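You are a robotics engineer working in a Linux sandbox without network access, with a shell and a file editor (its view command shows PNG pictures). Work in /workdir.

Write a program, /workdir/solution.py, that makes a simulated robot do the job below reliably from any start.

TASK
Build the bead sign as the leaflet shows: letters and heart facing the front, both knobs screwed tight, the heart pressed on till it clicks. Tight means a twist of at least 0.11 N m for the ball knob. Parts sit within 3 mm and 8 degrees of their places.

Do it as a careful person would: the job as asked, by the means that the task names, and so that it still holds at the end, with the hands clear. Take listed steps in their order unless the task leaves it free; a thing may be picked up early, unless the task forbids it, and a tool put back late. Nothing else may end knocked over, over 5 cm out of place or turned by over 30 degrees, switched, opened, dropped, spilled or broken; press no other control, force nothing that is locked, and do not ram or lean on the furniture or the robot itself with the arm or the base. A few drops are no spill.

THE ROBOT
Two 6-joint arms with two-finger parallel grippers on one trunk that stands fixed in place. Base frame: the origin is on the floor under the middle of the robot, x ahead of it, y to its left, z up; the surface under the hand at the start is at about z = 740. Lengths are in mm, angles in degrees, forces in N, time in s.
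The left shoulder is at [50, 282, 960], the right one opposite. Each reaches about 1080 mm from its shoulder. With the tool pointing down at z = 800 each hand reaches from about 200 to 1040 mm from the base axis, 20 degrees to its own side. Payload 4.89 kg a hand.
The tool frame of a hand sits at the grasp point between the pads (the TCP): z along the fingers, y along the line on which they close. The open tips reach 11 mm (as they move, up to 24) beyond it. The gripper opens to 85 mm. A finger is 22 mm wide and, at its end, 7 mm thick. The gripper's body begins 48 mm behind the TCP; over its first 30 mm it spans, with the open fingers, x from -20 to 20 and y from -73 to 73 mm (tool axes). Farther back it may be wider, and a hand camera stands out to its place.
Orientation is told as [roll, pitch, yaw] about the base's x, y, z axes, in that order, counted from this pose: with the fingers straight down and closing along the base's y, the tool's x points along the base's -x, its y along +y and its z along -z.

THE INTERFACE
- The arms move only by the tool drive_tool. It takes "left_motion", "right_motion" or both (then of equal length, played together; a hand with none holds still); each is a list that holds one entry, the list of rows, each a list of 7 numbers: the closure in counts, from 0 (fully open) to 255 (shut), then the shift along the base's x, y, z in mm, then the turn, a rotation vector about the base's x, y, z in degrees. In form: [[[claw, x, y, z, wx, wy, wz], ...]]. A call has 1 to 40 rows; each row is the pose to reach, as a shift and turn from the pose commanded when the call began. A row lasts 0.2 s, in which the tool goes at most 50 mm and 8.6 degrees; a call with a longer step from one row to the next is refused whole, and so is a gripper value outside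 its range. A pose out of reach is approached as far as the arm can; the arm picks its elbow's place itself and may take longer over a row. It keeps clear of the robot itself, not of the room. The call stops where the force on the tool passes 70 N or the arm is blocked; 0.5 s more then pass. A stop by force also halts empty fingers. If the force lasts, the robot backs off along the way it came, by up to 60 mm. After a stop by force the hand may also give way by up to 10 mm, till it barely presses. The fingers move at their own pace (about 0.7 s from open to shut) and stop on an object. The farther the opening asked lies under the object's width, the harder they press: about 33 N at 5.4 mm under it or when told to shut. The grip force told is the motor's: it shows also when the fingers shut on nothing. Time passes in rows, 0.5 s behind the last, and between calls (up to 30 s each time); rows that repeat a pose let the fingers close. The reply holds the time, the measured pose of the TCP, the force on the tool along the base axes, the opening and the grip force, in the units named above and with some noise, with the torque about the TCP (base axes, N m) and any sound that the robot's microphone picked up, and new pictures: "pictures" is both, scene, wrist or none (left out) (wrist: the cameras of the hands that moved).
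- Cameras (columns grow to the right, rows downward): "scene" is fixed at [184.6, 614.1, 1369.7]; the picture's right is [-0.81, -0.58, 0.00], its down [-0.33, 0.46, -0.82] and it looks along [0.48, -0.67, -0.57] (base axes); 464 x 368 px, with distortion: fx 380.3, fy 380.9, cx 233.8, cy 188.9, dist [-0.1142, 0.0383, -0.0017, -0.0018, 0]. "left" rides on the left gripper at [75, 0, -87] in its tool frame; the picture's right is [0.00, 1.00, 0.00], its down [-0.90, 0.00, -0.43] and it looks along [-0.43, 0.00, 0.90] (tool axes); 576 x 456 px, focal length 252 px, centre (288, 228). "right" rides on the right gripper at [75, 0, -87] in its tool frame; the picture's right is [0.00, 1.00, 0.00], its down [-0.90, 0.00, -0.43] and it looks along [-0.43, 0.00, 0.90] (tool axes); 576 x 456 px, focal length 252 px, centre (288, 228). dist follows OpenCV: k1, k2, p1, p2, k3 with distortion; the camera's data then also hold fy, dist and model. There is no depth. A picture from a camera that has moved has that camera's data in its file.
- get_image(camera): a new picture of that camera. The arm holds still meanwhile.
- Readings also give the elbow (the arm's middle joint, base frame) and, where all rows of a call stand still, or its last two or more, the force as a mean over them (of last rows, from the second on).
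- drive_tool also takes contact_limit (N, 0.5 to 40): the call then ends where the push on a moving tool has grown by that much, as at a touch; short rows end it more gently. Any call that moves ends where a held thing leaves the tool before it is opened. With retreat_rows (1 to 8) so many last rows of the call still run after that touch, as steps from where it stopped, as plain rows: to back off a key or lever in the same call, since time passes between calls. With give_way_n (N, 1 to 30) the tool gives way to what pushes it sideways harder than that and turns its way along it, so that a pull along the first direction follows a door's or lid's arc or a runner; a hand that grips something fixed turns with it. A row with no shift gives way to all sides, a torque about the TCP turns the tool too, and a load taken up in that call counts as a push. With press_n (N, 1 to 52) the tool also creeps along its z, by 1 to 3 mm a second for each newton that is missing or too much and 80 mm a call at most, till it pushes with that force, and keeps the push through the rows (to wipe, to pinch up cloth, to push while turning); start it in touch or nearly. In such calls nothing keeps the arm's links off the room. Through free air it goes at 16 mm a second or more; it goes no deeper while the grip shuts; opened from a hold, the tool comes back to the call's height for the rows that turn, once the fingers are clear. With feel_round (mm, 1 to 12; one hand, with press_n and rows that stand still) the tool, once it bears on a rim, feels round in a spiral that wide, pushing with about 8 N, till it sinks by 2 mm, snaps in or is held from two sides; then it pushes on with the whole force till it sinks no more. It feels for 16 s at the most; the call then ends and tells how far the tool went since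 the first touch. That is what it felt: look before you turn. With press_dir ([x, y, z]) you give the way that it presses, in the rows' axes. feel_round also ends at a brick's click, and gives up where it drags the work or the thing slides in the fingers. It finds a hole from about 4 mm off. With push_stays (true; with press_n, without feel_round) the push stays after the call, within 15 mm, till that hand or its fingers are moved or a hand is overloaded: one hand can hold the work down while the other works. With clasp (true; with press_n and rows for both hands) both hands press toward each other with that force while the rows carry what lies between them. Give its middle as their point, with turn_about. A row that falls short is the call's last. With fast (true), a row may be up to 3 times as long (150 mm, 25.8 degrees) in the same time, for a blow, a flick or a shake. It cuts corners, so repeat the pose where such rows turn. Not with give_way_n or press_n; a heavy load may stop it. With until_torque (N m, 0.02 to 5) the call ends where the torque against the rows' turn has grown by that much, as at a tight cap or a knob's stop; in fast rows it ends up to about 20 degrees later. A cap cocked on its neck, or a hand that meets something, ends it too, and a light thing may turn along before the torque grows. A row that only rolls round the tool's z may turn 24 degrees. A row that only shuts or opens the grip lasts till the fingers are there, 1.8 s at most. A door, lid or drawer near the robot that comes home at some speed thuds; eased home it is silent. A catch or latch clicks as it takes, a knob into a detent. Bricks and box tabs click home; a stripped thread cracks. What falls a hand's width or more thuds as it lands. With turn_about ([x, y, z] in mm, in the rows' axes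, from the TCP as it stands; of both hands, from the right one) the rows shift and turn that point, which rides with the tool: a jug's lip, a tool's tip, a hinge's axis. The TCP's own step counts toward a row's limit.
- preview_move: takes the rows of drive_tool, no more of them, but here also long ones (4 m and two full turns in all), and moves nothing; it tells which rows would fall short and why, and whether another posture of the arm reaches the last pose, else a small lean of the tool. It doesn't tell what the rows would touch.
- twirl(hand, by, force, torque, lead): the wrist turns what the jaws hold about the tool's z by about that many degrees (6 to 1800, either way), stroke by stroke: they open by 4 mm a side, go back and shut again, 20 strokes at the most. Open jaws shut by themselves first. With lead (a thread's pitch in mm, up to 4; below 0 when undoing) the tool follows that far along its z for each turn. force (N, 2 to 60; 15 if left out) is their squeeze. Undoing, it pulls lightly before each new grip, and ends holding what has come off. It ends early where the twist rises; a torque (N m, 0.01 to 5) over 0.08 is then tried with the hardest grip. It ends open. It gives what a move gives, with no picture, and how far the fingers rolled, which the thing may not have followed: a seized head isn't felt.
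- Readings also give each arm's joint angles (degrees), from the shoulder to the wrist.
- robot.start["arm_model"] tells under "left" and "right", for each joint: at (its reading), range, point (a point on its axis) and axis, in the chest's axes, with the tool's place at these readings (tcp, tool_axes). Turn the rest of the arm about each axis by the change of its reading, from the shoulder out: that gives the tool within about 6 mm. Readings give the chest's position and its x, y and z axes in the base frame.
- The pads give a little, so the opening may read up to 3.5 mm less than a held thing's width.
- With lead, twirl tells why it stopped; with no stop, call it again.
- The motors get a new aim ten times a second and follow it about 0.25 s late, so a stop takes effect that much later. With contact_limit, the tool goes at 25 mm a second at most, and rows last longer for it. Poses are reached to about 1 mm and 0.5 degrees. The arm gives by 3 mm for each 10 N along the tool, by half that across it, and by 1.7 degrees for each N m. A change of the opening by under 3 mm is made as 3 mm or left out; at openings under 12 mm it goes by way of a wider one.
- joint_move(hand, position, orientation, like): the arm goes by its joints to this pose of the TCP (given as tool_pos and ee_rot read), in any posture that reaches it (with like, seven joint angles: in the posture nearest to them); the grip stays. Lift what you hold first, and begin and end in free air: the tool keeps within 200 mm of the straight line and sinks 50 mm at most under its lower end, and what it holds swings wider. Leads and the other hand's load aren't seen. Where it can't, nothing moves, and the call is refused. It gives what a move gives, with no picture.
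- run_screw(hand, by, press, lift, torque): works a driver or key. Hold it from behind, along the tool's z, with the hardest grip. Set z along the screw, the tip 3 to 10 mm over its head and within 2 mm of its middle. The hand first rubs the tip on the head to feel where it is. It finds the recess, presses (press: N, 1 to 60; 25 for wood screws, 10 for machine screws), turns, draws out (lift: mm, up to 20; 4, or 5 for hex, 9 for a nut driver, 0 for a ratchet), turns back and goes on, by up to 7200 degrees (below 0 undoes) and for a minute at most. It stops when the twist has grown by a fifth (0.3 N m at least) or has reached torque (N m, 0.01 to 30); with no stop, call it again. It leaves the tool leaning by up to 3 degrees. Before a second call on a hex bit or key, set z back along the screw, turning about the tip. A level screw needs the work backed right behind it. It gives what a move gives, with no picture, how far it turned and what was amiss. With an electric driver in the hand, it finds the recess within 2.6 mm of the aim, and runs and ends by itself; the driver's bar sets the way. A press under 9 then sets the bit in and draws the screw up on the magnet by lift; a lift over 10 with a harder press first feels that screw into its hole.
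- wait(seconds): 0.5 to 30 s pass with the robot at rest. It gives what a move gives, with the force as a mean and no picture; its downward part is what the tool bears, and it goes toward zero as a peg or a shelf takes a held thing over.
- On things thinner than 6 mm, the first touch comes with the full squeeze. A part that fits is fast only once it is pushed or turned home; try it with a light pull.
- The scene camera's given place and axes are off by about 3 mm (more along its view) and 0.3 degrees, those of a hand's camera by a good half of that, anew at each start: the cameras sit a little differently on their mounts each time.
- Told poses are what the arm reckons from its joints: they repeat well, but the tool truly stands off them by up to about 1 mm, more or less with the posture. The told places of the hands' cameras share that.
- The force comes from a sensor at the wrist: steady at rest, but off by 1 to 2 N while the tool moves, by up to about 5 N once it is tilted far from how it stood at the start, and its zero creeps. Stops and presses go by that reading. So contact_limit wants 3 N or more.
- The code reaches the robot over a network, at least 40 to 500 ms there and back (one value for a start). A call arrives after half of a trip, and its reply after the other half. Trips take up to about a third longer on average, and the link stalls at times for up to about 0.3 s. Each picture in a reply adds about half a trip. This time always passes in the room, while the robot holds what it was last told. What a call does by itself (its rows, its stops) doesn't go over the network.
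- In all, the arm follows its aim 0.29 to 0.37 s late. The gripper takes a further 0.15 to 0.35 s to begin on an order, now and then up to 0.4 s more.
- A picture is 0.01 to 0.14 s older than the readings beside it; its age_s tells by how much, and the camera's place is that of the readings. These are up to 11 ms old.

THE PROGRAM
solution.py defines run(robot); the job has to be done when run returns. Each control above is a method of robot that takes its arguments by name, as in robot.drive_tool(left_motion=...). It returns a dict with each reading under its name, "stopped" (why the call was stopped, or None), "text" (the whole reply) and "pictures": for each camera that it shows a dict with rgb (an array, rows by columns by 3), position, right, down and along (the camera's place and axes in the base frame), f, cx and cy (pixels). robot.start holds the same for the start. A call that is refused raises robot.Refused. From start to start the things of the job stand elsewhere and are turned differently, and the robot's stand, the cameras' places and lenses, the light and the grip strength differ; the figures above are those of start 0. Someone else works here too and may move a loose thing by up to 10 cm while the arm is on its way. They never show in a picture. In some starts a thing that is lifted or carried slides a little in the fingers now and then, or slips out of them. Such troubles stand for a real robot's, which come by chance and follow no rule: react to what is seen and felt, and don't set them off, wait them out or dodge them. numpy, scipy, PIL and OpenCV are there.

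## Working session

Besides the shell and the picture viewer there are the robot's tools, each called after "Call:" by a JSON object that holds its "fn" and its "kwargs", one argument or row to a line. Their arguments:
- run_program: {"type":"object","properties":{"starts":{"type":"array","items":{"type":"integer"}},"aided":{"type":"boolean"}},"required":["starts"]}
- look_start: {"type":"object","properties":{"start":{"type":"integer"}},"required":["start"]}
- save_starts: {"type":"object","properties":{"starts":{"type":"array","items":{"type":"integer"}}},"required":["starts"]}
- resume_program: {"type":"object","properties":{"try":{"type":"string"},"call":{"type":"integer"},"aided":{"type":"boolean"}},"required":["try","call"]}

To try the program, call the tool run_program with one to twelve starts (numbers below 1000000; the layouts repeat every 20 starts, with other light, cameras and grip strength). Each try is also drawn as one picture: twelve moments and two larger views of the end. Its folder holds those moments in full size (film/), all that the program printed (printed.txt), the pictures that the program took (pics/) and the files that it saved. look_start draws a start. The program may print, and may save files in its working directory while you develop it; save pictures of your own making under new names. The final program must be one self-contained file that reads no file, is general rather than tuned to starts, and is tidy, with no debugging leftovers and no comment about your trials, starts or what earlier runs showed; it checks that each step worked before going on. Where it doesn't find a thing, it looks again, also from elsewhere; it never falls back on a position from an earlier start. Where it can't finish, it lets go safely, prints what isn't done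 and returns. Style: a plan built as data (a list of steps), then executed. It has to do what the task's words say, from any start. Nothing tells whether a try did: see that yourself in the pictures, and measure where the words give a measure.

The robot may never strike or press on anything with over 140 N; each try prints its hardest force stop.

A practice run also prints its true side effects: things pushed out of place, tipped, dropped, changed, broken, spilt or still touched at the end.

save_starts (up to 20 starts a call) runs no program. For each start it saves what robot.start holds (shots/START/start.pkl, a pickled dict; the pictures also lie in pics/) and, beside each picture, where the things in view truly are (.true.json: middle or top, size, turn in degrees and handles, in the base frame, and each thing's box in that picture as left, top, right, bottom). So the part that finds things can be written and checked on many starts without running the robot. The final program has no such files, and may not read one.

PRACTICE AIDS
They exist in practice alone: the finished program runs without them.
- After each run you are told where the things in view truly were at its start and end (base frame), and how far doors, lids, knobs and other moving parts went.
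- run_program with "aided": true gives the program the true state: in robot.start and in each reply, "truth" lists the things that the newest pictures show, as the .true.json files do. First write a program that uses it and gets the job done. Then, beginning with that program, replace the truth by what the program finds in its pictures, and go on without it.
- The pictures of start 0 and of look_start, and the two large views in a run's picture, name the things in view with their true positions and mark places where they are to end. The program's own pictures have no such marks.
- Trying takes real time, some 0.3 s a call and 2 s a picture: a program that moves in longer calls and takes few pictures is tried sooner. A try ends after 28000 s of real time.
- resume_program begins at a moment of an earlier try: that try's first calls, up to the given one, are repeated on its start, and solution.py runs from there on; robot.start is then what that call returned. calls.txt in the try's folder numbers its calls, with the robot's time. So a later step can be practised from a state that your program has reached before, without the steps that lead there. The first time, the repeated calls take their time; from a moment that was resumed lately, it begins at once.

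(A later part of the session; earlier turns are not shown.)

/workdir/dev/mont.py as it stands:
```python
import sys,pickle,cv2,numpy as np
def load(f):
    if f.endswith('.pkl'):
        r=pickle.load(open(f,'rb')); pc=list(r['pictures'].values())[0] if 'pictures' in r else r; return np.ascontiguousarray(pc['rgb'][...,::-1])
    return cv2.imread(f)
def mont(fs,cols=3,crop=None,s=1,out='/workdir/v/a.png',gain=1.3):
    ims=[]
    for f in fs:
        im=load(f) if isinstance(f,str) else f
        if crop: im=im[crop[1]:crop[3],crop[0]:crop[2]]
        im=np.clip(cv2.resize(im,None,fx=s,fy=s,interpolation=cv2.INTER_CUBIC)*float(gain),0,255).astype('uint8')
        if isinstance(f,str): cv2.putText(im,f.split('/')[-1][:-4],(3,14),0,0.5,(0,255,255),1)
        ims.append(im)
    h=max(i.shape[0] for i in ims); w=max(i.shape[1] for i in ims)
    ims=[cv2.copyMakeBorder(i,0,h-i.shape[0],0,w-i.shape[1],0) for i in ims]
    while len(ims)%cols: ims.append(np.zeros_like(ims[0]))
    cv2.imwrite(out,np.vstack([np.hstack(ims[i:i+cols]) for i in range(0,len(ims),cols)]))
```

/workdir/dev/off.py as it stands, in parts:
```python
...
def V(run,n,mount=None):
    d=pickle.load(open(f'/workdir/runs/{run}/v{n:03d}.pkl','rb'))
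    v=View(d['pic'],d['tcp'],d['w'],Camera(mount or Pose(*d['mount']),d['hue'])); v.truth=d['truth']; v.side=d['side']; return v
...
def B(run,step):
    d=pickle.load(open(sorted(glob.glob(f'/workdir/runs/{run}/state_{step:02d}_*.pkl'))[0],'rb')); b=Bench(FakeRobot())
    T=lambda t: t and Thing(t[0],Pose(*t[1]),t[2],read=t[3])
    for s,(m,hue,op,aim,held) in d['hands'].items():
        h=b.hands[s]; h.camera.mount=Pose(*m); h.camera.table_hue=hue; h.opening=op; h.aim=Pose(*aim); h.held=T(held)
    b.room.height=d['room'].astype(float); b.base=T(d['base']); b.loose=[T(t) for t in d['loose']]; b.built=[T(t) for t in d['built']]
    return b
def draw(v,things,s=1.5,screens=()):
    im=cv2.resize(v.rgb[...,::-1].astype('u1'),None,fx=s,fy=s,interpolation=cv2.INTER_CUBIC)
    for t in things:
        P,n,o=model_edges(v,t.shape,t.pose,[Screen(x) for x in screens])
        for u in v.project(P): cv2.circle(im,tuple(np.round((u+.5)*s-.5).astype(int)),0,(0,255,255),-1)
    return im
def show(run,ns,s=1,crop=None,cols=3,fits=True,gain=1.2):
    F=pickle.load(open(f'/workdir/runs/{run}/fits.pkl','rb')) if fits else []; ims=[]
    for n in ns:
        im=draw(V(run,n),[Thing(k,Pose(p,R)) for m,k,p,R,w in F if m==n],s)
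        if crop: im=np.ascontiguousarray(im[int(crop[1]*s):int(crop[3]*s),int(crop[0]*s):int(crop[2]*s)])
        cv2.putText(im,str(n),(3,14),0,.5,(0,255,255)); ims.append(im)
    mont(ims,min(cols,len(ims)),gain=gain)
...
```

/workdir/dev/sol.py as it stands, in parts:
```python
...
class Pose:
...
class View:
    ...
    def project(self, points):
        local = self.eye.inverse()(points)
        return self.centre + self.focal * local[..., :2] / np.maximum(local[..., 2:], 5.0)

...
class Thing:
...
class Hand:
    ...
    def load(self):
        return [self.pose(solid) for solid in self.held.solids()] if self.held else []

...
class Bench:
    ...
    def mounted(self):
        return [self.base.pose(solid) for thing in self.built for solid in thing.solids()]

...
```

Call:
{"fn": "run_program", "kwargs": {
  "starts": [1,2,3,4,5,6],
  "aided": true
}}

```text
start 1: the program ran to its end; ended at 1108 s after 537 calls; force stops 0; side effects: none; picture: runs/019_start1/film.png
truly, at the start (base frame, mm): sign base middle [688.0, -84.0, 814.0], turned -73.0 degrees; red sign bead middle [565.0, -290.0, 751.0], turned -96.0 degrees; beige sign bead middle [686.0, -415.0, 751.0], turned 43.0 degrees; beige sign bead middle [708.0, -306.0, 751.0], turned -86.0 degrees; red sign bead middle [635.0, -401.0, 751.0], turned -72.0 degrees; pink sign bead middle [505.0, -331.0, 751.0], turned -100.0 degrees; white sign bead middle [618.0, -320.0, 751.0], turned -127.0 degrees; white sign bead middle [753.0, -379.0, 751.0], turned -69.0 degrees; pink sign bead middle [557.0, -360.0, 751.0], turned -94.0 degrees; red letter block middle [708.0, 124.0, 761.0], turned -168.0 degrees; white letter block middle [506.0, 103.0, 761.0], turned 66.0 degrees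; pink letter block middle [530.0, 294.0, 761.0], turned -175.0 degrees; grey letter block middle [620.0, 177.0, 761.0], turned 172.0 degrees; top rail middle [522.0, -128.0, 754.0], turned 70.0 degrees; ball knob middle [787.0, -281.0, 754.0], turned -79.0 degrees; ball knob middle [850.0, -359.0, 754.0], turned -113.0 degrees
truly, at the end (base frame, mm): sign base middle [688.0, -84.0, 814.0], turned -73.0 degrees; red sign bead middle [658.0, 11.0, 789.0], turned -7.0 degrees; pink sign bead middle [505.0, -331.0, 751.0], turned -100.0 degrees; white sign bead middle [618.0, -320.0, 751.0], turned -127.0 degrees; white sign bead middle [753.0, -379.0, 751.0], turned -69.0 degrees; pink sign bead middle [460.0, 25.0, 751.0], turned -136.0 degrees; red letter block middle [659.0, 10.0, 821.0], turned -73.0 degrees; white letter block middle [678.0, -52.0, 821.0], turned -73.0 degrees; pink letter block middle [697.0, -116.0, 821.0], turned -73.0 degrees; grey letter block middle [717.0, -179.0, 821.0], turned -73.0 degrees; top rail middle [522.0, -128.0, 754.0], turned 70.0 degrees; ball knob middle [787.0, -281.0, 754.0], turned -79.0 degrees; ball knob middle [850.0, -359.0, 754.0], turned -113.0 degrees; heart topper middle [749.0, 200.0, 750.0], turned -116.0 degrees; red silk rose middle [511.0, 485.0, 760.0], turned 145.0 degrees; pink silk rose middle [511.0, 565.0, 760.0], turned 51.0 degrees
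Setback: the E block sits askew in the fingers
Setback: the E block sits askew in the fingers
Setback: the pink bead would not go on
Setback: the pink bead would not go on
Setback: the pink bead would not go on
Setback: the pink bead would not go on
Setback: the pink bead would not go on
Not done: thread pink bead; thread white bead; thread white bead; thread pink bead; thread rail; screw on knob; screw on knob; set on heart; press home heart; clear hands
calls 537 clock 1108.0 cpu 47 taps 94

start 2: the program ran to its end; ended at 1296 s after 602 calls; force stops 0; side effects: none; picture: runs/019_start2/film.png
truly, at the start (base frame, mm): sign base middle [717.0, -55.0, 814.0], turned 117.0 degrees; red sign bead middle [479.0, -114.0, 751.0], turned -109.0 degrees; beige sign bead middle [638.0, -427.0, 751.0], turned -90.0 degrees; beige sign bead middle [709.0, -257.0, 751.0], turned -97.0 degrees; red sign bead middle [657.0, -288.0, 751.0], turned -56.0 degrees; pink sign bead middle [484.0, -266.0, 751.0], turned -90.0 degrees; white sign bead middle [572.0, -184.0, 751.0], turned -114.0 degrees; white sign bead middle [660.0, -342.0, 751.0], turned -101.0 degrees; pink sign bead middle [521.0, -193.0, 751.0], turned -114.0 degrees; red letter block middle [759.0, 364.0, 761.0], turned -156.0 degrees; white letter block middle [618.0, 347.0, 761.0], turned 50.0 degrees; pink letter block middle [565.0, 207.0, 761.0], turned -110.0 degrees; grey letter block middle [630.0, 272.0, 761.0], turned 89.0 degrees; top rail middle [559.0, -7.0, 754.0], turned -93.0 degrees; ball knob middle [847.0, -246.0, 754.0], turned -75.0 degrees; ball knob middle [762.0, -328.0, 754.0], turned 126.0 degrees
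truly, at the end (base frame, mm): sign base middle [717.0, -54.0, 814.0], turned 117.0 degrees; red sign bead middle [672.0, 34.0, 789.0], turned -164.0 degrees; pink sign bead middle [671.0, 34.0, 853.0], turned 174.0 degrees; white sign bead middle [732.0, -83.0, 853.0], turned -146.0 degrees; white sign bead middle [703.0, -25.0, 853.0], turned -107.0 degrees; pink sign bead middle [763.0, -142.0, 853.0], turned -177.0 degrees; red letter block middle [763.0, -142.0, 821.0], turned 117.0 degrees; white letter block middle [733.0, -84.0, 821.0], turned 117.0 degrees; pink letter block middle [703.0, -25.0, 821.0], turned 117.0 degrees; grey letter block middle [672.0, 33.0, 821.0], turned 117.0 degrees; top rail middle [502.0, -4.0, 754.0], turned -63.0 degrees; ball knob middle [847.0, -246.0, 754.0], turned -75.0 degrees; ball knob middle [762.0, -328.0, 754.0], turned 126.0 degrees; heart topper middle [747.0, 211.0, 750.0], turned -130.0 degrees
Setback: the pink bead would not go on
Setback: the pink bead would not go on
Setback: the pink bead would not go on
Setback: the base is not where it was
Setback: the base is not where it was
Setback: the base is not where it was
Setback: the base is not where it was
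Setback: the base is not where it was
Not done: thread rail; screw on knob; screw on knob; set on heart; press home heart; clear hands
calls 602 clock 1296.3 cpu 48 taps 98

start 3: the program ran to its end; ended at 1153 s after 408 calls; force stops 0; side effects: none; picture: runs/019_start3/film.png
truly, at the start (base frame, mm): sign base middle [636.0, -70.0, 814.0], turned -90.0 degrees; red sign bead middle [528.0, -291.0, 751.0], turned -62.0 degrees; beige sign bead middle [603.0, -455.0, 751.0], turned 38.0 degrees; beige sign bead middle [682.0, -322.0, 751.0], turned 57.0 degrees; red sign bead middle [688.0, -259.0, 751.0], turned -80.0 degrees; pink sign bead middle [593.0, -380.0, 751.0], turned -115.0 degrees; white sign bead middle [550.0, -205.0, 751.0], turned -111.0 degrees; white sign bead middle [594.0, -278.0, 751.0], turned 123.0 degrees; pink sign bead middle [514.0, -382.0, 751.0], turned -113.0 degrees; red letter block middle [472.0, 175.0, 761.0], turned 1.0 degrees; white letter block middle [498.0, 106.0, 761.0], turned 39.0 degrees; pink letter block middle [718.0, 9.0, 761.0], turned -172.0 degrees; grey letter block middle [728.0, -124.0, 761.0], turned -79.0 degrees; top rail middle [461.0, -204.0, 754.0], turned 92.0 degrees; ball knob middle [764.0, -227.0, 754.0], turned -114.0 degrees; ball knob middle [767.0, -341.0, 754.0], turned -112.0 degrees
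truly, at the end (base frame, mm): sign base middle [636.0, -70.0, 814.0], turned -90.0 degrees; red sign bead middle [637.0, -170.0, 789.0], turned 36.0 degrees; beige sign bead middle [636.0, -103.0, 789.0], turned 145.0 degrees; red sign bead middle [637.0, 29.0, 789.0], turned 7.0 degrees; pink sign bead middle [593.0, -380.0, 751.0], turned -115.0 degrees; white sign bead middle [550.0, -205.0, 751.0], turned -111.0 degrees; white sign bead middle [594.0, -278.0, 751.0], turned 123.0 degrees; pink sign bead middle [514.0, -382.0, 751.0], turned -113.0 degrees; red letter block middle [636.0, 29.0, 821.0], turned -90.0 degrees; white letter block middle [636.0, -38.0, 821.0], turned -90.0 degrees; pink letter block middle [743.0, -4.0, 761.0], turned 30.0 degrees; grey letter block middle [728.0, -124.0, 761.0], turned -79.0 degrees; top rail middle [461.0, -204.0, 754.0], turned 92.0 degrees; ball knob middle [764.0, -227.0, 754.0], turned -114.0 degrees; ball knob middle [767.0, -341.0, 754.0], turned -112.0 degrees; heart topper middle [543.0, -27.0, 750.0], turned 63.0 degrees
Setback: the fingers missed the red bead
Setback: the left arm was stopped: stopped in row 3 (left hand): the held thing left the tool; the commanded pose is now the measured one
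Setback: the V block slipped out of the fingers
Setback: the V block could not be picked up
Setback: the V block could not be picked up
Setback: the V block could not be picked up
Not done: thread V block; thread E block; thread pink bead; thread white bead; thread white bead; thread pink bead; thread rail; screw on knob; screw on knob; set on heart; press home heart; clear hands
calls 408 clock 1153.1 cpu 61 taps 7

start 4: the program ran to its end; ended at 1193 s after 353 calls; force stops 0; side effects: none; picture: runs/019_start4/film.png
truly, at the start (base frame, mm): sign base middle [714.0, -78.0, 814.0], turned -86.0 degrees; red sign bead middle [514.0, -285.0, 751.0], turned -8.0 degrees; beige sign bead middle [678.0, -483.0, 751.0], turned -122.0 degrees; beige sign bead middle [681.0, -318.0, 751.0], turned -79.0 degrees; red sign bead middle [643.0, -380.0, 751.0], turned -97.0 degrees; pink sign bead middle [562.0, -451.0, 751.0], turned 20.0 degrees; white sign bead middle [591.0, -309.0, 751.0], turned -102.0 degrees; white sign bead middle [733.0, -386.0, 751.0], turned -15.0 degrees; pink sign bead middle [518.0, -341.0, 751.0], turned -88.0 degrees; red letter block middle [554.0, 64.0, 761.0], turned -97.0 degrees; white letter block middle [589.0, 265.0, 761.0], turned -94.0 degrees; pink letter block middle [569.0, 329.0, 761.0], turned -73.0 degrees; grey letter block middle [746.0, 118.0, 761.0], turned 83.0 degrees; top rail middle [539.0, -129.0, 754.0], turned -112.0 degrees; ball knob middle [855.0, -258.0, 754.0], turned -86.0 degrees; ball knob middle [756.0, -299.0, 754.0], turned -88.0 degrees
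truly, at the end (base frame, mm): sign base middle [714.0, -77.0, 814.0], turned -86.0 degrees; red sign bead middle [706.0, 22.0, 789.0], turned 124.0 degrees; beige sign bead middle [717.0, -110.0, 789.0], turned 1.0 degrees; beige sign bead middle [711.0, -45.0, 789.0], turned 19.0 degrees; red sign bead middle [721.0, -176.0, 789.0], turned 26.0 degrees; pink sign bead middle [722.0, -176.0, 854.0], turned 129.0 degrees; white sign bead middle [711.0, -45.0, 853.0], turned -7.0 degrees; white sign bead middle [716.0, -111.0, 854.0], turned 94.0 degrees; pink sign bead middle [706.0, 21.0, 854.0], turned 4.0 degrees; red letter block middle [706.0, 21.0, 821.0], turned -86.0 degrees; white letter block middle [711.0, -44.0, 821.0], turned -86.0 degrees; pink letter block middle [716.0, -111.0, 821.0], turned -86.0 degrees; grey letter block middle [721.0, -176.0, 821.0], turned -86.0 degrees; top rail middle [713.0, -78.0, 879.0], turned -86.0 degrees; ball knob middle [721.0, -176.0, 893.0], turned -2.0 degrees; ball knob middle [706.0, 21.0, 893.0], turned -6.0 degrees
The sign is built.
calls 353 clock 1193.4 cpu 41 taps 18

start 5: the program ran to its end; ended at 1225 s after 411 calls; force stops 0; side effects: none; picture: runs/019_start5/film.png
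truly, at the start (base frame, mm): sign base middle [635.0, -10.0, 814.0], turned 87.0 degrees; red sign bead middle [521.0, -174.0, 751.0], turned -119.0 degrees; beige sign bead middle [599.0, -389.0, 751.0], turned -113.0 degrees; beige sign bead middle [635.0, -265.0, 751.0], turned -100.0 degrees; red sign bead middle [651.0, -213.0, 751.0], turned -16.0 degrees; pink sign bead middle [489.0, -398.0, 751.0], turned -74.0 degrees; white sign bead middle [491.0, -241.0, 751.0], turned 69.0 degrees; white sign bead middle [574.0, -217.0, 751.0], turned -122.0 degrees; pink sign bead middle [579.0, -275.0, 751.0], turned -128.0 degrees; red letter block middle [574.0, 343.0, 761.0], turned 26.0 degrees; white letter block middle [498.0, 288.0, 761.0], turned 29.0 degrees; pink letter block middle [685.0, 405.0, 761.0], turned -78.0 degrees; grey letter block middle [740.0, 49.0, 761.0], turned -122.0 degrees; top rail middle [433.0, -25.0, 754.0], turned -92.0 degrees; ball knob middle [795.0, -152.0, 754.0], turned -103.0 degrees; ball knob middle [710.0, -222.0, 754.0], turned -91.0 degrees
truly, at the end (base frame, mm): sign base middle [634.0, -10.0, 814.0], turned 87.0 degrees; red sign bead middle [629.0, -109.0, 789.0], turned -40.0 degrees; beige sign bead middle [636.0, 23.0, 789.0], turned -19.0 degrees; beige sign bead middle [632.0, -43.0, 789.0], turned -51.0 degrees; red sign bead middle [639.0, 89.0, 789.0], turned 94.0 degrees; pink sign bead middle [640.0, 89.0, 854.0], turned 31.0 degrees; white sign bead middle [636.0, 23.0, 853.0], turned 95.0 degrees; white sign bead middle [633.0, -43.0, 853.0], turned -84.0 degrees; pink sign bead middle [630.0, -109.0, 854.0], turned -45.0 degrees; red letter block middle [629.0, -109.0, 821.0], turned 87.0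 degrees; white letter block middle [633.0, -43.0, 821.0], turned 87.0 degrees; pink letter block middle [636.0, 23.0, 821.0], turned 87.0 degrees; grey letter block middle [640.0, 88.0, 821.0], turned 87.0 degrees; top rail middle [634.0, -10.0, 879.0], turned -93.0 degrees; ball knob middle [629.0, -109.0, 893.0], turned -40.0 degrees; ball knob middle [639.0, 89.0, 893.0], turned -9.0 degrees
Setback: the fingers missed the pink bead
The sign is built.
calls 411 clock 1225.4 cpu 44 taps 35

start 6: the program ran to its end; ended at 1136 s after 437 calls; force stops 0; side effects: ls block3 on the floor; picture: runs/019_start6/film.png
truly, at the start (base frame, mm): sign base middle [734.0, -96.0, 814.0], turned -93.0 degrees; red sign bead middle [552.0, -267.0, 751.0], turned -118.0 degrees; beige sign bead middle [690.0, -439.0, 751.0], turned -65.0 degrees; beige sign bead middle [645.0, -210.0, 751.0], turned -104.0 degrees; red sign bead middle [625.0, -313.0, 751.0], turned -90.0 degrees; pink sign bead middle [613.0, -444.0, 751.0], turned -124.0 degrees; white sign bead middle [781.0, -295.0, 751.0], turned -80.0 degrees; white sign bead middle [701.0, -340.0, 751.0], turned -85.0 degrees; pink sign bead middle [644.0, -377.0, 751.0], turned -91.0 degrees; red letter block middle [626.0, 234.0, 761.0], turned 99.0 degrees; white letter block middle [835.0, -29.0, 761.0], turned 8.0 degrees; pink letter block middle [773.0, 262.0, 761.0], turned 15.0 degrees; grey letter block middle [768.0, 171.0, 761.0], turned 153.0 degrees; top rail middle [573.0, -55.0, 754.0], turned 109.0 degrees; ball knob middle [879.0, -271.0, 754.0], turned -105.0 degrees; ball knob middle [791.0, -421.0, 754.0], turned 152.0 degrees
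truly, at the end (base frame, mm): sign base middle [734.0, -96.0, 814.0], turned -93.0 degrees; red sign bead middle [729.0, -194.0, 789.0], turned -37.0 degrees; beige sign bead middle [733.0, -129.0, 789.0], turned 27.0 degrees; pink sign bead middle [613.0, -444.0, 751.0], turned -124.0 degrees; white sign bead middle [781.0, -295.0, 751.0], turned -80.0 degrees; white sign bead middle [701.0, -340.0, 751.0], turned -85.0 degrees; pink sign bead middle [644.0, -377.0, 751.0], turned -91.0 degrees; red letter block middle [738.0, 3.0, 821.0], turned -93.0 degrees; white letter block middle [736.0, -63.0, 821.0], turned -93.0 degrees; pink letter block middle [733.0, -128.0, 821.0], turned -92.0 degrees; grey letter block middle [411.0, 118.0, 21.0], turned -76.0 degrees; top rail middle [573.0, -55.0, 754.0], turned 109.0 degrees; ball knob middle [879.0, -271.0, 754.0], turned -105.0 degrees; ball knob middle [791.0, -421.0, 754.0], turned 152.0 degrees; heart topper middle [621.0, 146.0, 750.0], turned 91.0 degrees
Setback: the fingers missed the red bead
Setback: no E block is to be seen
Setback: no E block is to be seen
Setback: no E block is to be seen
Setback: no E block is to be seen
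Setback: no E block is to be seen
Not done: thread E block; thread pink bead; thread white bead; thread white bead; thread pink bead; thread rail; screw on knob; screw on knob; set on heart; press home heart; clear hands
calls 437 clock 1135.8 cpu 71 taps 12
```

```bash
cd /workdir
for s in 1 2 3 4 5 6; do echo "-- $s"; grep -h "TRUE" runs/019_start$s/log.txt | sed -e 's/   TRUE held //; s/ bead//; s/ block//; s/ yaw.*//; s/ tilt / t/; s/, /,/g' | tr '\n' ';'; echo; done
```

```text
-- 1
red d[1.1,0.3,0.3] t0;beige d[1.0,-0.1,-0.1] t0;beige d[-0.0,0.4,0.4] t0;red d[0.5,0.5,0.1] t0;L d[1.0,0.3,-0.4] t0;O d[-0.0,0.5,0.4] t0;V d[0.7,0.5,-0.1] t0;E d[0.1,0.1,6.5] t0;E d[1.0,-0.2,6.4] t0;E d[0.4,-0.0,0.2] t0;pink d[2.5,-0.5,1.5] t10;pink d[0.0,-0.6,-0.9] t11;pink d[0.3,-1.5,-0.1] t0;pink d[1.9,-1.3,0.2] t1;pink d[1.1,-0.6,-0.2] t0;
-- 2
red d[1.0,-0.2,-0.7] t0;beige d[0.2,0.5,-0.4] t0;beige d[0.9,0.2,-0.3] t0;red d[0.8,-0.3,-0.9] t0;L d[-0.0,-0.5,-0.2] t0;O d[-0.4,0.3,0.9] t0;V d[0.1,0.0,0.3] t0;E d[0.9,0.1,0.1] t0;pink d[1.4,-0.2,-0.1] t0;white d[1.8,-0.1,-0.6] t0;white d[0.2,-0.3,0.2] t0;pink d[0.3,0.5,-0.3] t0;pink d[0.8,-0.0,-0.2] t0;pink d[0.2,-0.2,0.3] t0;pink d[1.1,0.7,-1.0] t1;rail d[0.1,0.2,0.1] t0;rail d[0.2,0.1,1.1] t0;rail d[-0.3,0.5,0.0] t0;rail d[-0.7,0.3,1.1] t0;rail d[-0.1,0.7,0.1] t0;
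-- 3
red d[0.3,-0.5,-0.3] t0;beige d[0.2,-1.3,0.0] t0;beige d[1.2,-0.8,-0.5] t0;red d[1.0,-0.7,-1.8] t5;L d[-0.0,-0.0,-0.5] t0;O d[-0.4,0.3,-0.1] t0;
-- 4
red d[0.7,0.2,0.1] t0;beige d[0.2,0.2,-0.0] t0;beige d[1.1,-0.1,0.3] t0;red d[-0.2,0.4,-0.2] t0;L d[1.2,0.6,-0.2] t0;O d[0.7,0.1,0.2] t0;V d[0.8,-0.1,-0.0] t0;E d[0.3,0.4,-0.6] t0;pink d[0.6,0.2,-0.4] t0;white d[0.2,0.6,0.2] t0;white d[0.9,-0.2,0.4] t0;pink d[1.4,-0.0,-0.2] t0;rail d[-0.8,0.6,1.0] t0;knob d[-0.3,0.2,0.3] t0;knob d[-0.1,0.4,-0.1] t0;heart d[0.7,0.4,0.2] t0;
-- 5
red d[0.8,-0.6,-0.2] t0;beige d[0.9,0.2,0.3] t0;beige d[1.6,0.1,-0.2] t0;red d[1.7,-0.3,-0.2] t0;L d[0.0,-0.1,-0.3] t0;O d[0.2,-0.3,1.1] t0;V d[1.4,0.4,0.4] t0;E d[0.5,-0.5,1.0] t0;pink d[1.3,-0.5,0.0] t0;white d[1.1,0.2,-0.4] t0;white d[1.4,-0.4,0.1] t0;pink d[1.4,-0.7,0.0] t0;rail d[0.7,-0.8,1.9] t1;knob d[1.4,0.0,-0.2] t0;knob d[0.8,-0.2,0.8] t0;
-- 6
red d[0.8,0.2,0.1] t0;beige d[0.5,0.0,0.3] t0;beige d[1.5,-0.2,-0.2] t0;red d[0.3,-0.6,-0.2] t0;L d[0.4,0.3,-0.4] t0;O d[-0.1,0.3,0.5] t0;V d[-0.2,-0.1,0.3] t0;
```

```bash
cd /workdir && f(){ sed -n "/== step $2 /,/== step $3 /p" runs/019_start$1/log.txt | sed -e 's/the force on the tool changed.*//'; }; f 1 12 99 | grep -E "==|choose|fit|TAP|TRUE|line_up|!!|view" | cut -c1-150 | head -34; echo; f 1 12 99 | grep -A7 -m1 "line_up" | cut -c1-150; echo; f 2 15 16 | grep -E "==|fit|TAP|TRUE|line_up|!!|view" | cut -c1-150 | head -12
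```

```text
== step 12 thread (Seat(kind='pink bead', x=-99.0, z=102.0, tip=147.0, yaw=0.0),) call 231 t582
  choose pink bead [ 555.7 -360.6  751. ] r[-0.  -0.  -1.9] cost 1.1 right pick [ 555.7 -360.6  766.6] r[ 0.   0.  -1.9] direct True
   view 52
  choose pink bead [ 557.  -359.6  751. ] r[-0.  0.  1.] cost 0.5 right pick [ 557.  -359.6  766.7] r[0. 0. 1.] direct True
   view 53
   TRUE held pink bead d[2.5, -0.5, 1.5] tilt 10 yaw 3.0 w26.0
   fit[sight_load] pink bead v53 ag 0.58 d[3.19, 0.16, 0.14] w[0.07, 0.06, -0.0] -> [657.6   8.1 922.4] r[ -0.   -0.3 -72.6]
   fit[sight_base] base v53 ag 0.89 d[0.59, -0.64, -0.97] w[-0.01, 0.06, -0.05] -> [687.1 -83.6 739. ] r[ -0.1   0.  -72.7]
  line_up [657.8  10.9 852. ] r[  0.    0.  -72.7] held [ 3.2  0.2 15.6] r[-179.9    0.1   -0. ]
   TAP pink bead [657.1  10.6] sunk -1.2
   TAP pink bead [658.7  11.4] sunk -3.3
   TAP pink bead [658.4   9.3] sunk -2.0
   TAP pink bead [657.5  12.3] sunk -3.4
   TAP pink bead [656.1  10.7] sunk -1.1
   TAP pink bead [659.5  10.9] sunk -3.5
   TAP pink bead [657.1   8.5] sunk -0.7
   TAP pink bead [658.6  13.4] sunk -3.6
   TAP pink bead [656.   11.6] sunk -2.1
   TAP pink bead [656.8  14.4] sunk -3.5
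   TAP pink bead [659.    8.4] sunk -2.7
   TAP pink bead [654.8  10.4] sunk -1.4
   TAP pink bead [660.7  10.5] sunk -3.6
   TAP pink bead [659.9  11.6] sunk -3.7
   TAP pink bead [654.3  12.7] sunk -2.9
   TAP pink bead [657.5  15. ] sunk -3.5
!! SETBACK the pink bead would not go on
   view 54
== step 12 thread (Seat(kind='pink bead', x=-99.0, z=102.0, tip=147.0, yaw=0.0),) call 295 t683
   view 55
   TRUE held pink bead d[0.0, -0.6, -0.9] tilt 11 yaw 3.0 w26.0
   fit[sight_load] pink bead v55 ag 0.63 d[-0.94, -0.07, -0.06] w[0.04, 0.0, 0.0] -> [657.2  11.8 923.1] r[  0.    0.1 -72.7]
   fit[sight_base] base v55 ag 0.80 d[0.06, 0.0, -0.79] w[-0.07, 0.1, -0.02] -> [687.2 -83.6 739.2] r[ -0.1  -0.  -72.7]
  line_up [658.   11.1 852.1] r[  0.    0.  -72.7] held [ 2.3  0.1 15.6] r[-179.9    0.1   -0. ]
   TAP pink bead [657.3  10.8] sunk 0.4

  line_up [657.8  10.9 852. ] r[  0.    0.  -72.7] held [ 3.2  0.2 15.6] r[-179.9    0.1   -0. ]
   #243 t611 drive r n2  p[656.8  14.  916.1] r[  0.    0.2 107.4] F[-0.5 -0.1  0.3] Tz0.040 w26.0 
   #244 t612 drive r n12 {'contact_limit': 4} p[656.3  13.8 913.9] r[  0.2   0.3 107.4] F[-2.7 -1.7  1. ] Tz0.010 w26.0 stopped in row 5 (right hand):
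   TAP pink bead [657.1  10.6] sunk -1.2
   #245 t614 drive r n2  p[657.2  14.  915. ] r[  0.1   0.2 107.4] F[-1.5  0.  -0.3] Tz0.010 w26.0 
   #246 t615 drive r n2  p[658.1  14.4 917.3] r[  0.2  -0.3 107.4] F[-0.1  0.5 -0.1] Tz0.020 w26.0 
   #247 t616 drive r n12 {'contact_limit': 4} p[658.   14.4 916. ] r[  0.2  -0.3 107.4] F[-0.2  0.4  0.3] Tz0.030 w26.0 stopped in row 4 (right hand):
   TAP pink bead [658.7  11.4] sunk -3.3

== step 15 thread (Seat(kind='pink bead', x=99.0, z=102.0, tip=147.0, yaw=0.0),) call 309 t734
   view 56
   view 57
   TRUE held pink bead d[0.3, 0.5, -0.3] tilt 0 yaw -138.0 w26.2
   fit[sight_load] pink bead v57 ag 0.69 d[-0.27, -0.26, 0.07] w[0.03, -0.02, 0.0] -> [671.6  33.1 922.6] r[ -0.1   0.1 117.3]
   fit[sight_base] base v57 ag 0.79 d[-1.6, 2.36, 1.74] w[-0.04, 0.01, 0.24] -> [715.8 -52.2 741.7] r[  0.    0.  117.6]
  line_up [670.   35.6 854.7] r[  0.    0.  117.6] held [-0.3 -0.3 15.2] r[-180.   -0.    0.]
   TAP pink bead [670.4  35. ] sunk 1.4
   TAP pink bead [670.   36.1] sunk 1.4
   TAP pink bead [668.3  35.1] sunk 1.5
   TAP pink bead [672.   36.2] sunk 1.3
   TAP pink bead [669.9  37.6] sunk 1.5
```

```bash
cd /workdir && f(){ sed -n "/== step $2 /,/== step $3 /p" runs/019_start$1/log.txt | sed -e 's/the force on the tool changed.*//'; }; g(){ awk '/TAP/{printf "%s,%s:%s ",$4,$5,$NF; next}{print}' | sed -e 's/\[//g; s/\]//g' | cut -c1-330; }; f 1 12 99 | grep -E "fit|TAP|TRUE|line_up|!!" | tail -63 | g; echo;  f 2 15 99 | grep -E "fit.sight_base|!!|TAP" | grep -v TAP | cut -c1-140; python3 - <<'E'
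import sys; sys.path.insert(0,'dev')
from off import *
ims=[]
for run,n,st in (('019_start1',53,12),('019_start1',59,12),('019_start2',57,15),('019_start2',70,16)):
    F=pickle.load(open(f'/workdir/runs/{run}/fits.pkl','rb'))
    ns=sorted({m for m,k,p,R,w in F if w=='sight_load'}); n=min(ns,key=lambda m:abs(m-n)); b=B(run,st)
    v=V(run,n); im=draw(v,[Thing(k,Pose(p,R)) for m,k,p,R,w in F if m==n and k=='base'],1.5,b.mounted()); 
    im2=draw(v,[Thing(k,Pose(p,R)) for m,k,p,R,w in F if m==n and k!='base'],1.5)
    im=np.maximum(im,im2)[:600,130:730].copy(); cv2.putText(im,str(n),(3,14),0,.5,(0,255,255)); ims.append(im)
mont(ims,2,gain=1.1)
E
```

```text
   TRUE held pink bead d0.3, -1.5, -0.1 tilt 0 yaw -65.0 w26.4
   fitsight_load pink bead v58 ag 0.76 d-1.08, -0.05, 0.12 w0.02, -0.38, 0.0 -> 657.8  10.1 922.8 r  0.1  -0.3 -72.6
   fitsight_base base v58 ag 0.78 d-0.1, 2.98, 1.51 w-0.17, -0.0, -0.27 -> 687.1 -80.7 741.5 r -0.   -0.2 -72.9
  line_up 658.   14.4 854.2 r  0.    0.  -72.9 held -1.1 -0.1 15.7 r 180.     0.4 -180. 
658.,14.3:1.0 657.3,16.5:0.9 659.3,15.4:0.8 656.3,14.4:1.1 657.2,12.7:1.1 659.3,13.:1.2 661.1,14.2:1.1 658.2,18.3:0.9 654.5,14.6:1.3 659.,11.2:2.7 657.2,15.3:1.1 658.2,10.3:2.8 662.2,16.6:1.1 659.7,16.1:1.2 655.4,12.7:1.1 659.3,14.2:1.1 !! SETBACK the pink bead would not go on
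   TRUE held pink bead d1.9, -1.3, 0.2 tilt 1 yaw -64.0 w26.4
   fitsight_load pink bead v60 ag 0.65 d0.03, -0.01, 0.07 w0.03, -0.29, 0.0 -> 657.8  13.6 923.1 r -0.   -0.4 -72.8
   fitsight_base base v60 ag 0.62 d0.12, 0.07, 1.28 w-0.25, -0.05, 0.01 -> 687.2 -80.6 741.3 r -0.   -0.3 -72.9
  line_up 658.   14.7 853.8 r  0.    0.  -72.9 held -1.  -0.1 15.8 r 179.9    0.7 -180. 
657.6,15.:0.9 658.8,14.6:0.9 657.7,12.6:1.1 658.,16.9:1.0 656.,14.4:1.0 660.4,15.:1.0 658.7,10.6:3.3 656.5,16.8:1.2 658.9,13.2:1.0 658.8,16.8:1.1 654.6,15.5:1.1 654.4,12.4:1.0 661.,13.7:1.1 658.9,18.8:1.1 656.,13.4:1.1 662.2,15.4:1.2 !! SETBACK the pink bead would not go on
   TRUE held pink bead d1.1, -0.6, -0.2 tilt 0 yaw -136.0 w26.8
   fitsight_load pink bead v63 ag 0.71 d-0.28, -0.06, 0.1 w0.03, -0.32, -0.0 -> 657.9  13.8 922.7 r -0.2  -0.5 -73.2
   fitsight_base base v63 ag 0.78 d-0.37, 0.14, 1.94 w-0.28, -0.01, -0.03 -> 686.8 -80.5 741.9 r -0.1  -0.3 -73. 
  line_up 657.8  14.9 854.5 r  0.   0. -73. held -0.3 -0.1 16.  r180.    0.3 180. 
657.9,14.8:1.2 656.3,15.:1.1 658.3,16.7:1.1 659.1,14.8:1.1 658.,13.1:1.0 656.2,13.4:1.2 659.7,14.9:1.4 656.7,17.5:1.4 654.9,15.:1.4 657.9,11.2:2.4 661.9,14.:1.2 658.3,18.9:1.3 658.9,12.8:1.6 656.5,15.9:1.4 652.6,14.8:1.4 661.4,16.:1.7 !! SETBACK the pink bead would not go on

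   fit[sight_base] base v57 ag 0.79 d[-1.6, 2.36, 1.74] w[-0.04, 0.01, 0.24] -> [715.8 -52.2 741.7] r[  0.    0.  117.6]
!! SETBACK the pink bead would not go on
   fit[sight_base] base v59 ag 0.76 d[-0.19, 0.32, 2.46] w[-0.03, -0.02, -0.07] -> [715.6 -51.9 742.5] r[ -0.    0.  117.5]
!! SETBACK the pink bead would not go on
   fit[sight_base] base v62 ag 0.74 d[0.18, 0.1, 1.38] w[-0.27, -0.19, 0.07] -> [715.8 -51.8 741.4] r[ -0.    0.3 117.6]
!! SETBACK the pink bead would not go on
   fit[sight_base] base v64 ag 0.80 d[-0.17, 0.28, 2.48] w[0.02, 0.03, -0.03] -> [715.6 -51.5 742.5] r[  0.   -0.  117.5]
   fit[sight_base] base v65 ag 0.77 d[0.19, -0.02, 2.63] w[-0.04, 0.06, -0.09] -> [715.8 -51.6 742.6] r[  0.1   0.  117.5]
   fit[sight_base] base v67 ag 0.37 d[-0.13, -2.44, 1.39] w[0.04, 0.1, -0.01] -> [715.7 -54.  741.4] r[  0.1  -0.1 117.4]
!! SETBACK the base is not where it was
   fit[sight_base] base v69 ag 0.30 d[-0.27, -2.22, 1.41] w[0.07, 0.05, -0.04] -> [715.5 -53.8 741.4] r[  0.   -0.1 117.4]
!! SETBACK the base is not where it was
   fit[sight_base] base v72 ag 0.36 d[-0.06, -2.27, 0.85] w[0.03, 0.09, -0.03] -> [715.8 -53.8 740.8] r[  0.1  -0.1 117.4]
!! SETBACK the base is not where it was
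   fit[sight_base] base v74 ag 0.41 d[0.21, -0.87, -1.7] w[0.08, -0.14, -0.07] -> [716.  -52.4 738.3] r[ -0.2  -0.  117.4]
!! SETBACK the base is not where it was
   fit[sight_base] base v77 ag 0.39 d[-0.41, -2.39, 1.14] w[0.04, 0.09, -0.04] -> [715.4 -54.  741.1] r[  0.1  -0.1 117.4]
!! SETBACK the base is not where it was
```

View /workdir/v/a.png

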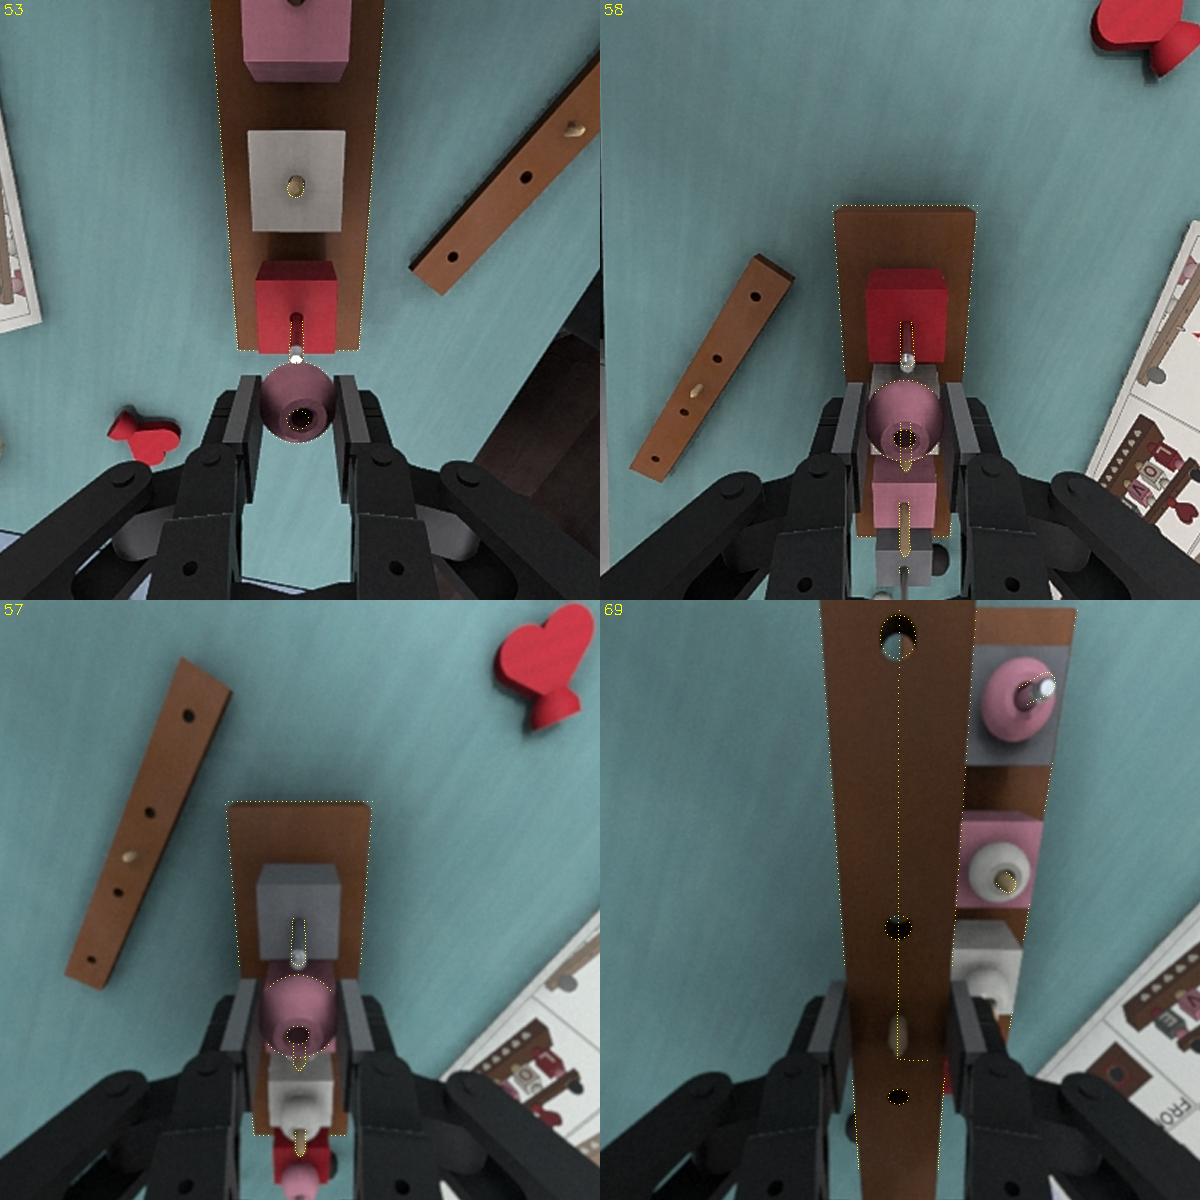

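```bash
cd /workdir && f(){ sed -n "/== step $2 /,/== step $3 /p" runs/019_start$1/log.txt | sed -e 's/the force on the tool changed.*//; s/ Tz[-0-9.]*//; s/  */ /g'; }; f 3 10 99 | head -38 | cut -c1-170; echo ....; f 3 10 99 | tail -n +39| grep -E "choose|like|!!" | cut -c1-150| head -8; echo; f 6 11 99 | head -32 | cut -c1-170; grep -n heard runs/019_start[136]/log.txt | sed -e 's/p\[.*heard/heard/' | cut -c1-120
```

```text
== step 10 thread (Seat(kind='V block', x=33.0, z=60.0, tip=139.0, yaw=0.0),) call 160 t403
 choose V block [717.4 9.3 761.1] r[ 0. 0. -171.5] cost 2.1 left pick [717.4 9.3 786.4] r[ 0. 0. -171.5] direct True
 #161 t405 drive l n3 p[636. -36.2 957.6] r[ 0.1 -0.6 -89.6] F[ 0.2 -0.3 -0.5] w57.6 
 #162 t410 drive l n19 p[717.4 9.3 846.4] r[ 0.5 0. -171.4] F[0.2 0. 0.6] w57.6 
 #163 t411 drive l n2 {'pictures': 'wrist'} p[717.5 9.3 846.5] r[ 0.5 0. -171.4] F[0.4 0. 0.5] w57.6 
 view 40
 look white V+ E+ /10
 choose V block [717.5 9.2 760.9] r[ -0. -0. -171.6] cost 1.6 left pick [717.5 9.2 786.2] r[ 0. 0. -171.6] direct True
 #164 t413 drive l n2 p[717.4 9.1 846.2] r[ 0. -0.1 -171.4] F[0.7 0.6 0.6] w57.6 
 #165 t417 drive l n15 {'contact_limit': 7} p[717.4 9. 786.1] r[ -0.1 -0.1 -171.4] F[0.5 0.3 0.9] w57.6 
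 #166 t419 drive l n3 p[717.5 8.9 786.4] r[ 0. -0.1 -171.4] F[0.6 0.3 0.7] w42.0 
 #167 t420 drive l n3 p[717.3 9.7 841. ] r[ 0. -0.1 -171.4] F[ 0.3 -0.4 -0.2] w30.8 stopped in row 3 (left hand): the held thing left the tool; the commanded pose is now 
!! SETBACK the left arm was stopped: stopped in row 3 (left hand): the held thing left the tool; the commanded pose is now the measured one
 #168 t422 drive l n5 p[716.9 9.6 980. ] r[ 0. 0. -171.4] F[ 1.2 0. -0.2] w0.0 
!! SETBACK the V block slipped out of the fingers
 #169 t423 drive l n2 p[716.9 9.6 979.7] r[ 0. 0. -171.4] F[ 0.9 0.1 -0.1] w0.0 
 #170 t424 drive r n2 p[ 339.7 -339.9 1059.9] r[ 0.2 -0.3 0.4] F[ 0.2 -0.2 -0.1] w39.6 
 #171 t429 drive l n21 p[ 669.2 -36.9 1059.3] r[ -0.2 5.7 -70.9] F[0.9 0.8 1. ] w0.0 
 #172 t433 drive l n13 p[ 636.5 -70. 1059.6] r[-0.1 10.1 0.2] F[0.4 1. 1.3] w0.0 
 #173 t434 drive l n2 {'pictures': 'wrist'} p[ 636.5 -70.1 1059.6] r[-0.1 10.1 0.1] F[0.4 1.1 1.2] w0.0 
 view 41
 look rail heart pink pink knob knob white white E+ /9
== step 10 thread (Seat(kind='V block', x=33.0, z=60.0, tip=139.0, yaw=0.0),) call 173 t434
 #174 t439 drive l n17 p[ 340. 339.9 1060.1] r[0. 0. 0.2] F[ 0.8 -0.2 -0.4] w0.0 
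 #175 t441 drive r n3 p[ 339.7 -340. 1059.9] r[ 0.2 -0.3 0.4] F[0.3 0. 0.3] w84.8 
 #176 t444 drive r n9 p[ 539.5 -259.9 1059.6] r[0.4 9.9 0.4] F[0.1 0.6 0.4] w84.8 
 #177 t445 drive r n2 {'pictures': 'wrist'} p[ 539.6 -259.9 1059.7] r[0.4 9.8 0.4] F[0.4 0.2 0.1] w84.8 
 view 42
 look rail heart pink pink knob knob white white E+ /9
 #178 t448 drive r n9 p[ 759.6 -259.6 1059.5] r[0.4 9.8 0.4] F[0. 0.8 0.3] w84.8 
 #179 t449 drive r n2 {'pictures': 'wrist'} p[ 759.5 -259.6 1059.5] r[-0.1 10. 0.4] F[0.1 0.7 0.1] w84.8 
 view 43
 like V block 270 sq0.30 0.20
 look heart pink pink knob knob white white E+ V /10
 #180 t454 drive r n15 p[ 340.4 -339.6 1060. ] r[-0.2 0. 0.1] F[0.6 0. 0. ] w84.8 
 #181 t459 drive l n21 p[730.5 14.1 910.6] r[ 0.1 -25.1 -60.1] F[ 0. -2. -2.7] w0.0 
 #182 t460 drive l n2 p[730.3 14.5 881.3] r[ 0.1 -25.1 -60. ] F[-0.4 -1.9 -2. ] w0.0 
 #183 t461 drive l n2 {'pictures': 'wrist'} p[730.4 14.5 881.4] r[ 0.1 -25.1 -60. ] F[-0.6 -1.9 -1.9] w0.0 
....
 like V block 90 sq0.42 0.21
 like V block 90 sq0.37 0.24
 like V block 90 sq0.46 0.24
 like V block 90 sq0.33 0.26
 like V block 90 sq0.37 0.24
 like V block 90 sq0.42 0.26
!! SETBACK the V block could not be picked up
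 like V block 90 sq0.46 0.24

== step 11 thread (Seat(kind='E block', x=99.0, z=60.0, tip=147.0, yaw=0.0),) call 194 t514
 choose E block [768.2 171. 760.9] r[ -0. 0. 153.] cost 4.7 left pick [768.2 171. 786.2] r[ 0. 0. -27.] direct False
 #195 t516 drive l n3 p[ 732.2 -128.5 955.6] r[ -0.1 -0.2 -92.8] F[0.7 0. 0.2] w57.6 
 #196 t521 drive l n17 p[768.3 171.7 846.2] r[ -0.2 0. -26.9] F[ 0. -0.2 0. ] w57.6 
 #197 t522 drive l n2 {'pictures': 'wrist'} p[768.3 171.7 846.4] r[ -0.2 -0.1 -26.9] F[ 0. -0.1 0.1] w57.6 
 view 45
 look heart E+ /9
 choose E block [768. 171.4 761.1] r[ -0. 0. 153.1] cost 4.0 left pick [768. 171.4 786.4] r[ 0. 0. -26.9] direct False
 #198 t524 drive l n2 p[768.3 171.7 846.3] r[ -0.2 -0.1 -26.9] F[ 0.3 -0.4 0. ] w57.6 
 #199 t528 drive l n15 {'contact_limit': 7} p[767.8 171.3 786.5] r[ -0.2 0. -26.9] F[ 0.3 -0.3 0.6] w57.6 
 #200 t531 drive l n3 p[768.1 171.2 786.7] r[ 0. 0.1 -26.9] F[ 0.3 -0.2 0.4] w42.0 
 #201 t532 drive l n3 p[767.8 171.2 841.4] r[ 0. 0.1 -26.9] F[ 0.3 -0.1 -0.3] w42.0 
 #202 t536 drive l n14 p[446.9 -23.8 841.7] r[0.1 0.1 0.1] F[ 0.4 0.6 -0.3] w42.0 
 #203 t543 drive l n30 {'contact_limit': 3} p[447.3 -24. 783.4] r[0.1 0. 0.1] F[ 0.5 0.6 -0.1] w42.0 
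 #204 t545 drive l n3 p[447.3 -24. 783.4] r[0.1 0. 0.1] F[0.5 0.6 0.3] w53.6 heard: thud, thud
 #205 t547 drive l n3 p[447.1 -23.7 843.5] r[0.1 0. 0.1] F[0.4 0.5 0. ] w53.6 
 choose E block [447. -24. 761.] r[ 0. 0. 180.] cost 0.9 right pick [447. -24. 786.3] r[0. 0. 0.] direct True
 #206 t549 drive r n3 p[ 339.5 -339.4 1059.8] r[ 0. -0.1 -0.1] F[ 0.1 0.3 -0.4] w57.6 
 #207 t553 drive l n19 p[ 339.5 339.2 1059.8] r[0. 0. 0.1] F[-0.3 0.3 0.1] w53.6 
 #208 t558 drive r n19 p[446.3 -23.7 846. ] r[-0.1 -0.1 -0.1] F[-0.2 -0.3 0.4] w57.6 
 #209 t560 drive r n2 {'pictures': 'wrist'} p[446.3 -23.7 846.2] r[ 0. -0.2 -0.1] F[ 0.1 -0.3 0.4] w57.6 
 view 46
 look rail /9
 #210 t562 drive r n3 p[446.3 -23.7 846.2] r[ 0. -0.1 -0.1] F[-0.1 -0.3 0.7] w85.2 
 #211 t566 drive r n16 p[ 540.1 -260.1 1059.6] r[0.1 9.9 0. ] F[0.1 0.2 0. ] w85.2 
 #212 t568 drive r n2 {'pictures': 'wrist'} p[ 540. -260. 1059.8] r[0.1 9.8 0. ] F[0.2 0.2 0.2] w85.2 
 view 47
 look rail heart pink pink knob knob white white /8
 #213 t571 drive r n9 p[ 760. -259.9 1059.6] r[0.1 9.9 0. ] F[-1.2 -0.1 -0.2] w85.2 
 #214 t572 drive r n2 {'pictures': 'wrist'} p[ 759.9 -259.9 1059.7] r[0.1 9.8 0. ] F[-0.5 0. 0.3] w85.2 
 view 48
 look rail heart pink pink knob knob white white /8
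runs/019_start6/log.txt:382:   #204 t545 drive l n3  heard: thud, thud
```

```bash
cd /workdir && python3 - <<'E'
import sys; sys.path.insert(0,'dev')
from off import *
ims=[]
for n in (40,41,43,44,45,46):
    v=V('019_start3',n); t=[t for t in v.truth if t['name']=='pink letter block']; print(n,t)
    u=v.project(np.array([743,-4,761.]) if n>40 else np.array([717,9,761.])).astype(int); 
    im=cv2.copyMakeBorder(v.rgb[...,::-1].astype('u1'),100,100,100,100,0)[u[1]:u[1]+200,u[0]:u[0]+200]
    ims.append(cv2.resize(im,None,fx=1.7,fy=1.7))
mont(ims,3,gain=1.2)
E
```

```text
40 [{'name': 'pink letter block', 'centre': [718.0, 9.0, 761.0], 'size': [42.0, 42.0, 42.0], 'yaw': -172.0, 'tilt': 0, 'foot_top_z': [740.0, 782.0]}]
41 [{'name': 'pink letter block', 'centre': [743.0, -4.0, 761.0], 'size': [42.0, 42.0, 42.0], 'yaw': 30.0, 'tilt': 90, 'foot_top_z': [740.0, 782.0]}]
43 [{'name': 'pink letter block', 'centre': [743.0, -4.0, 761.0], 'size': [42.0, 42.0, 42.0], 'yaw': 30.0, 'tilt': 90, 'foot_top_z': [740.0, 782.0]}]
44 [{'name': 'pink letter block', 'centre': [743.0, -4.0, 761.0], 'size': [42.0, 42.0, 42.0], 'yaw': 30.0, 'tilt': 90, 'foot_top_z': [740.0, 782.0]}]
45 [{'name': 'pink letter block', 'centre': [743.0, -4.0, 761.0], 'size': [42.0, 42.0, 42.0], 'yaw': 30.0, 'tilt': 90, 'foot_top_z': [740.0, 782.0]}]
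46 [{'name': 'pink letter block', 'centre': [743.0, -4.0, 761.0], 'size': [42.0, 42.0, 42.0], 'yaw': 30.0, 'tilt': 90, 'foot_top_z': [740.0, 782.0]}]
```

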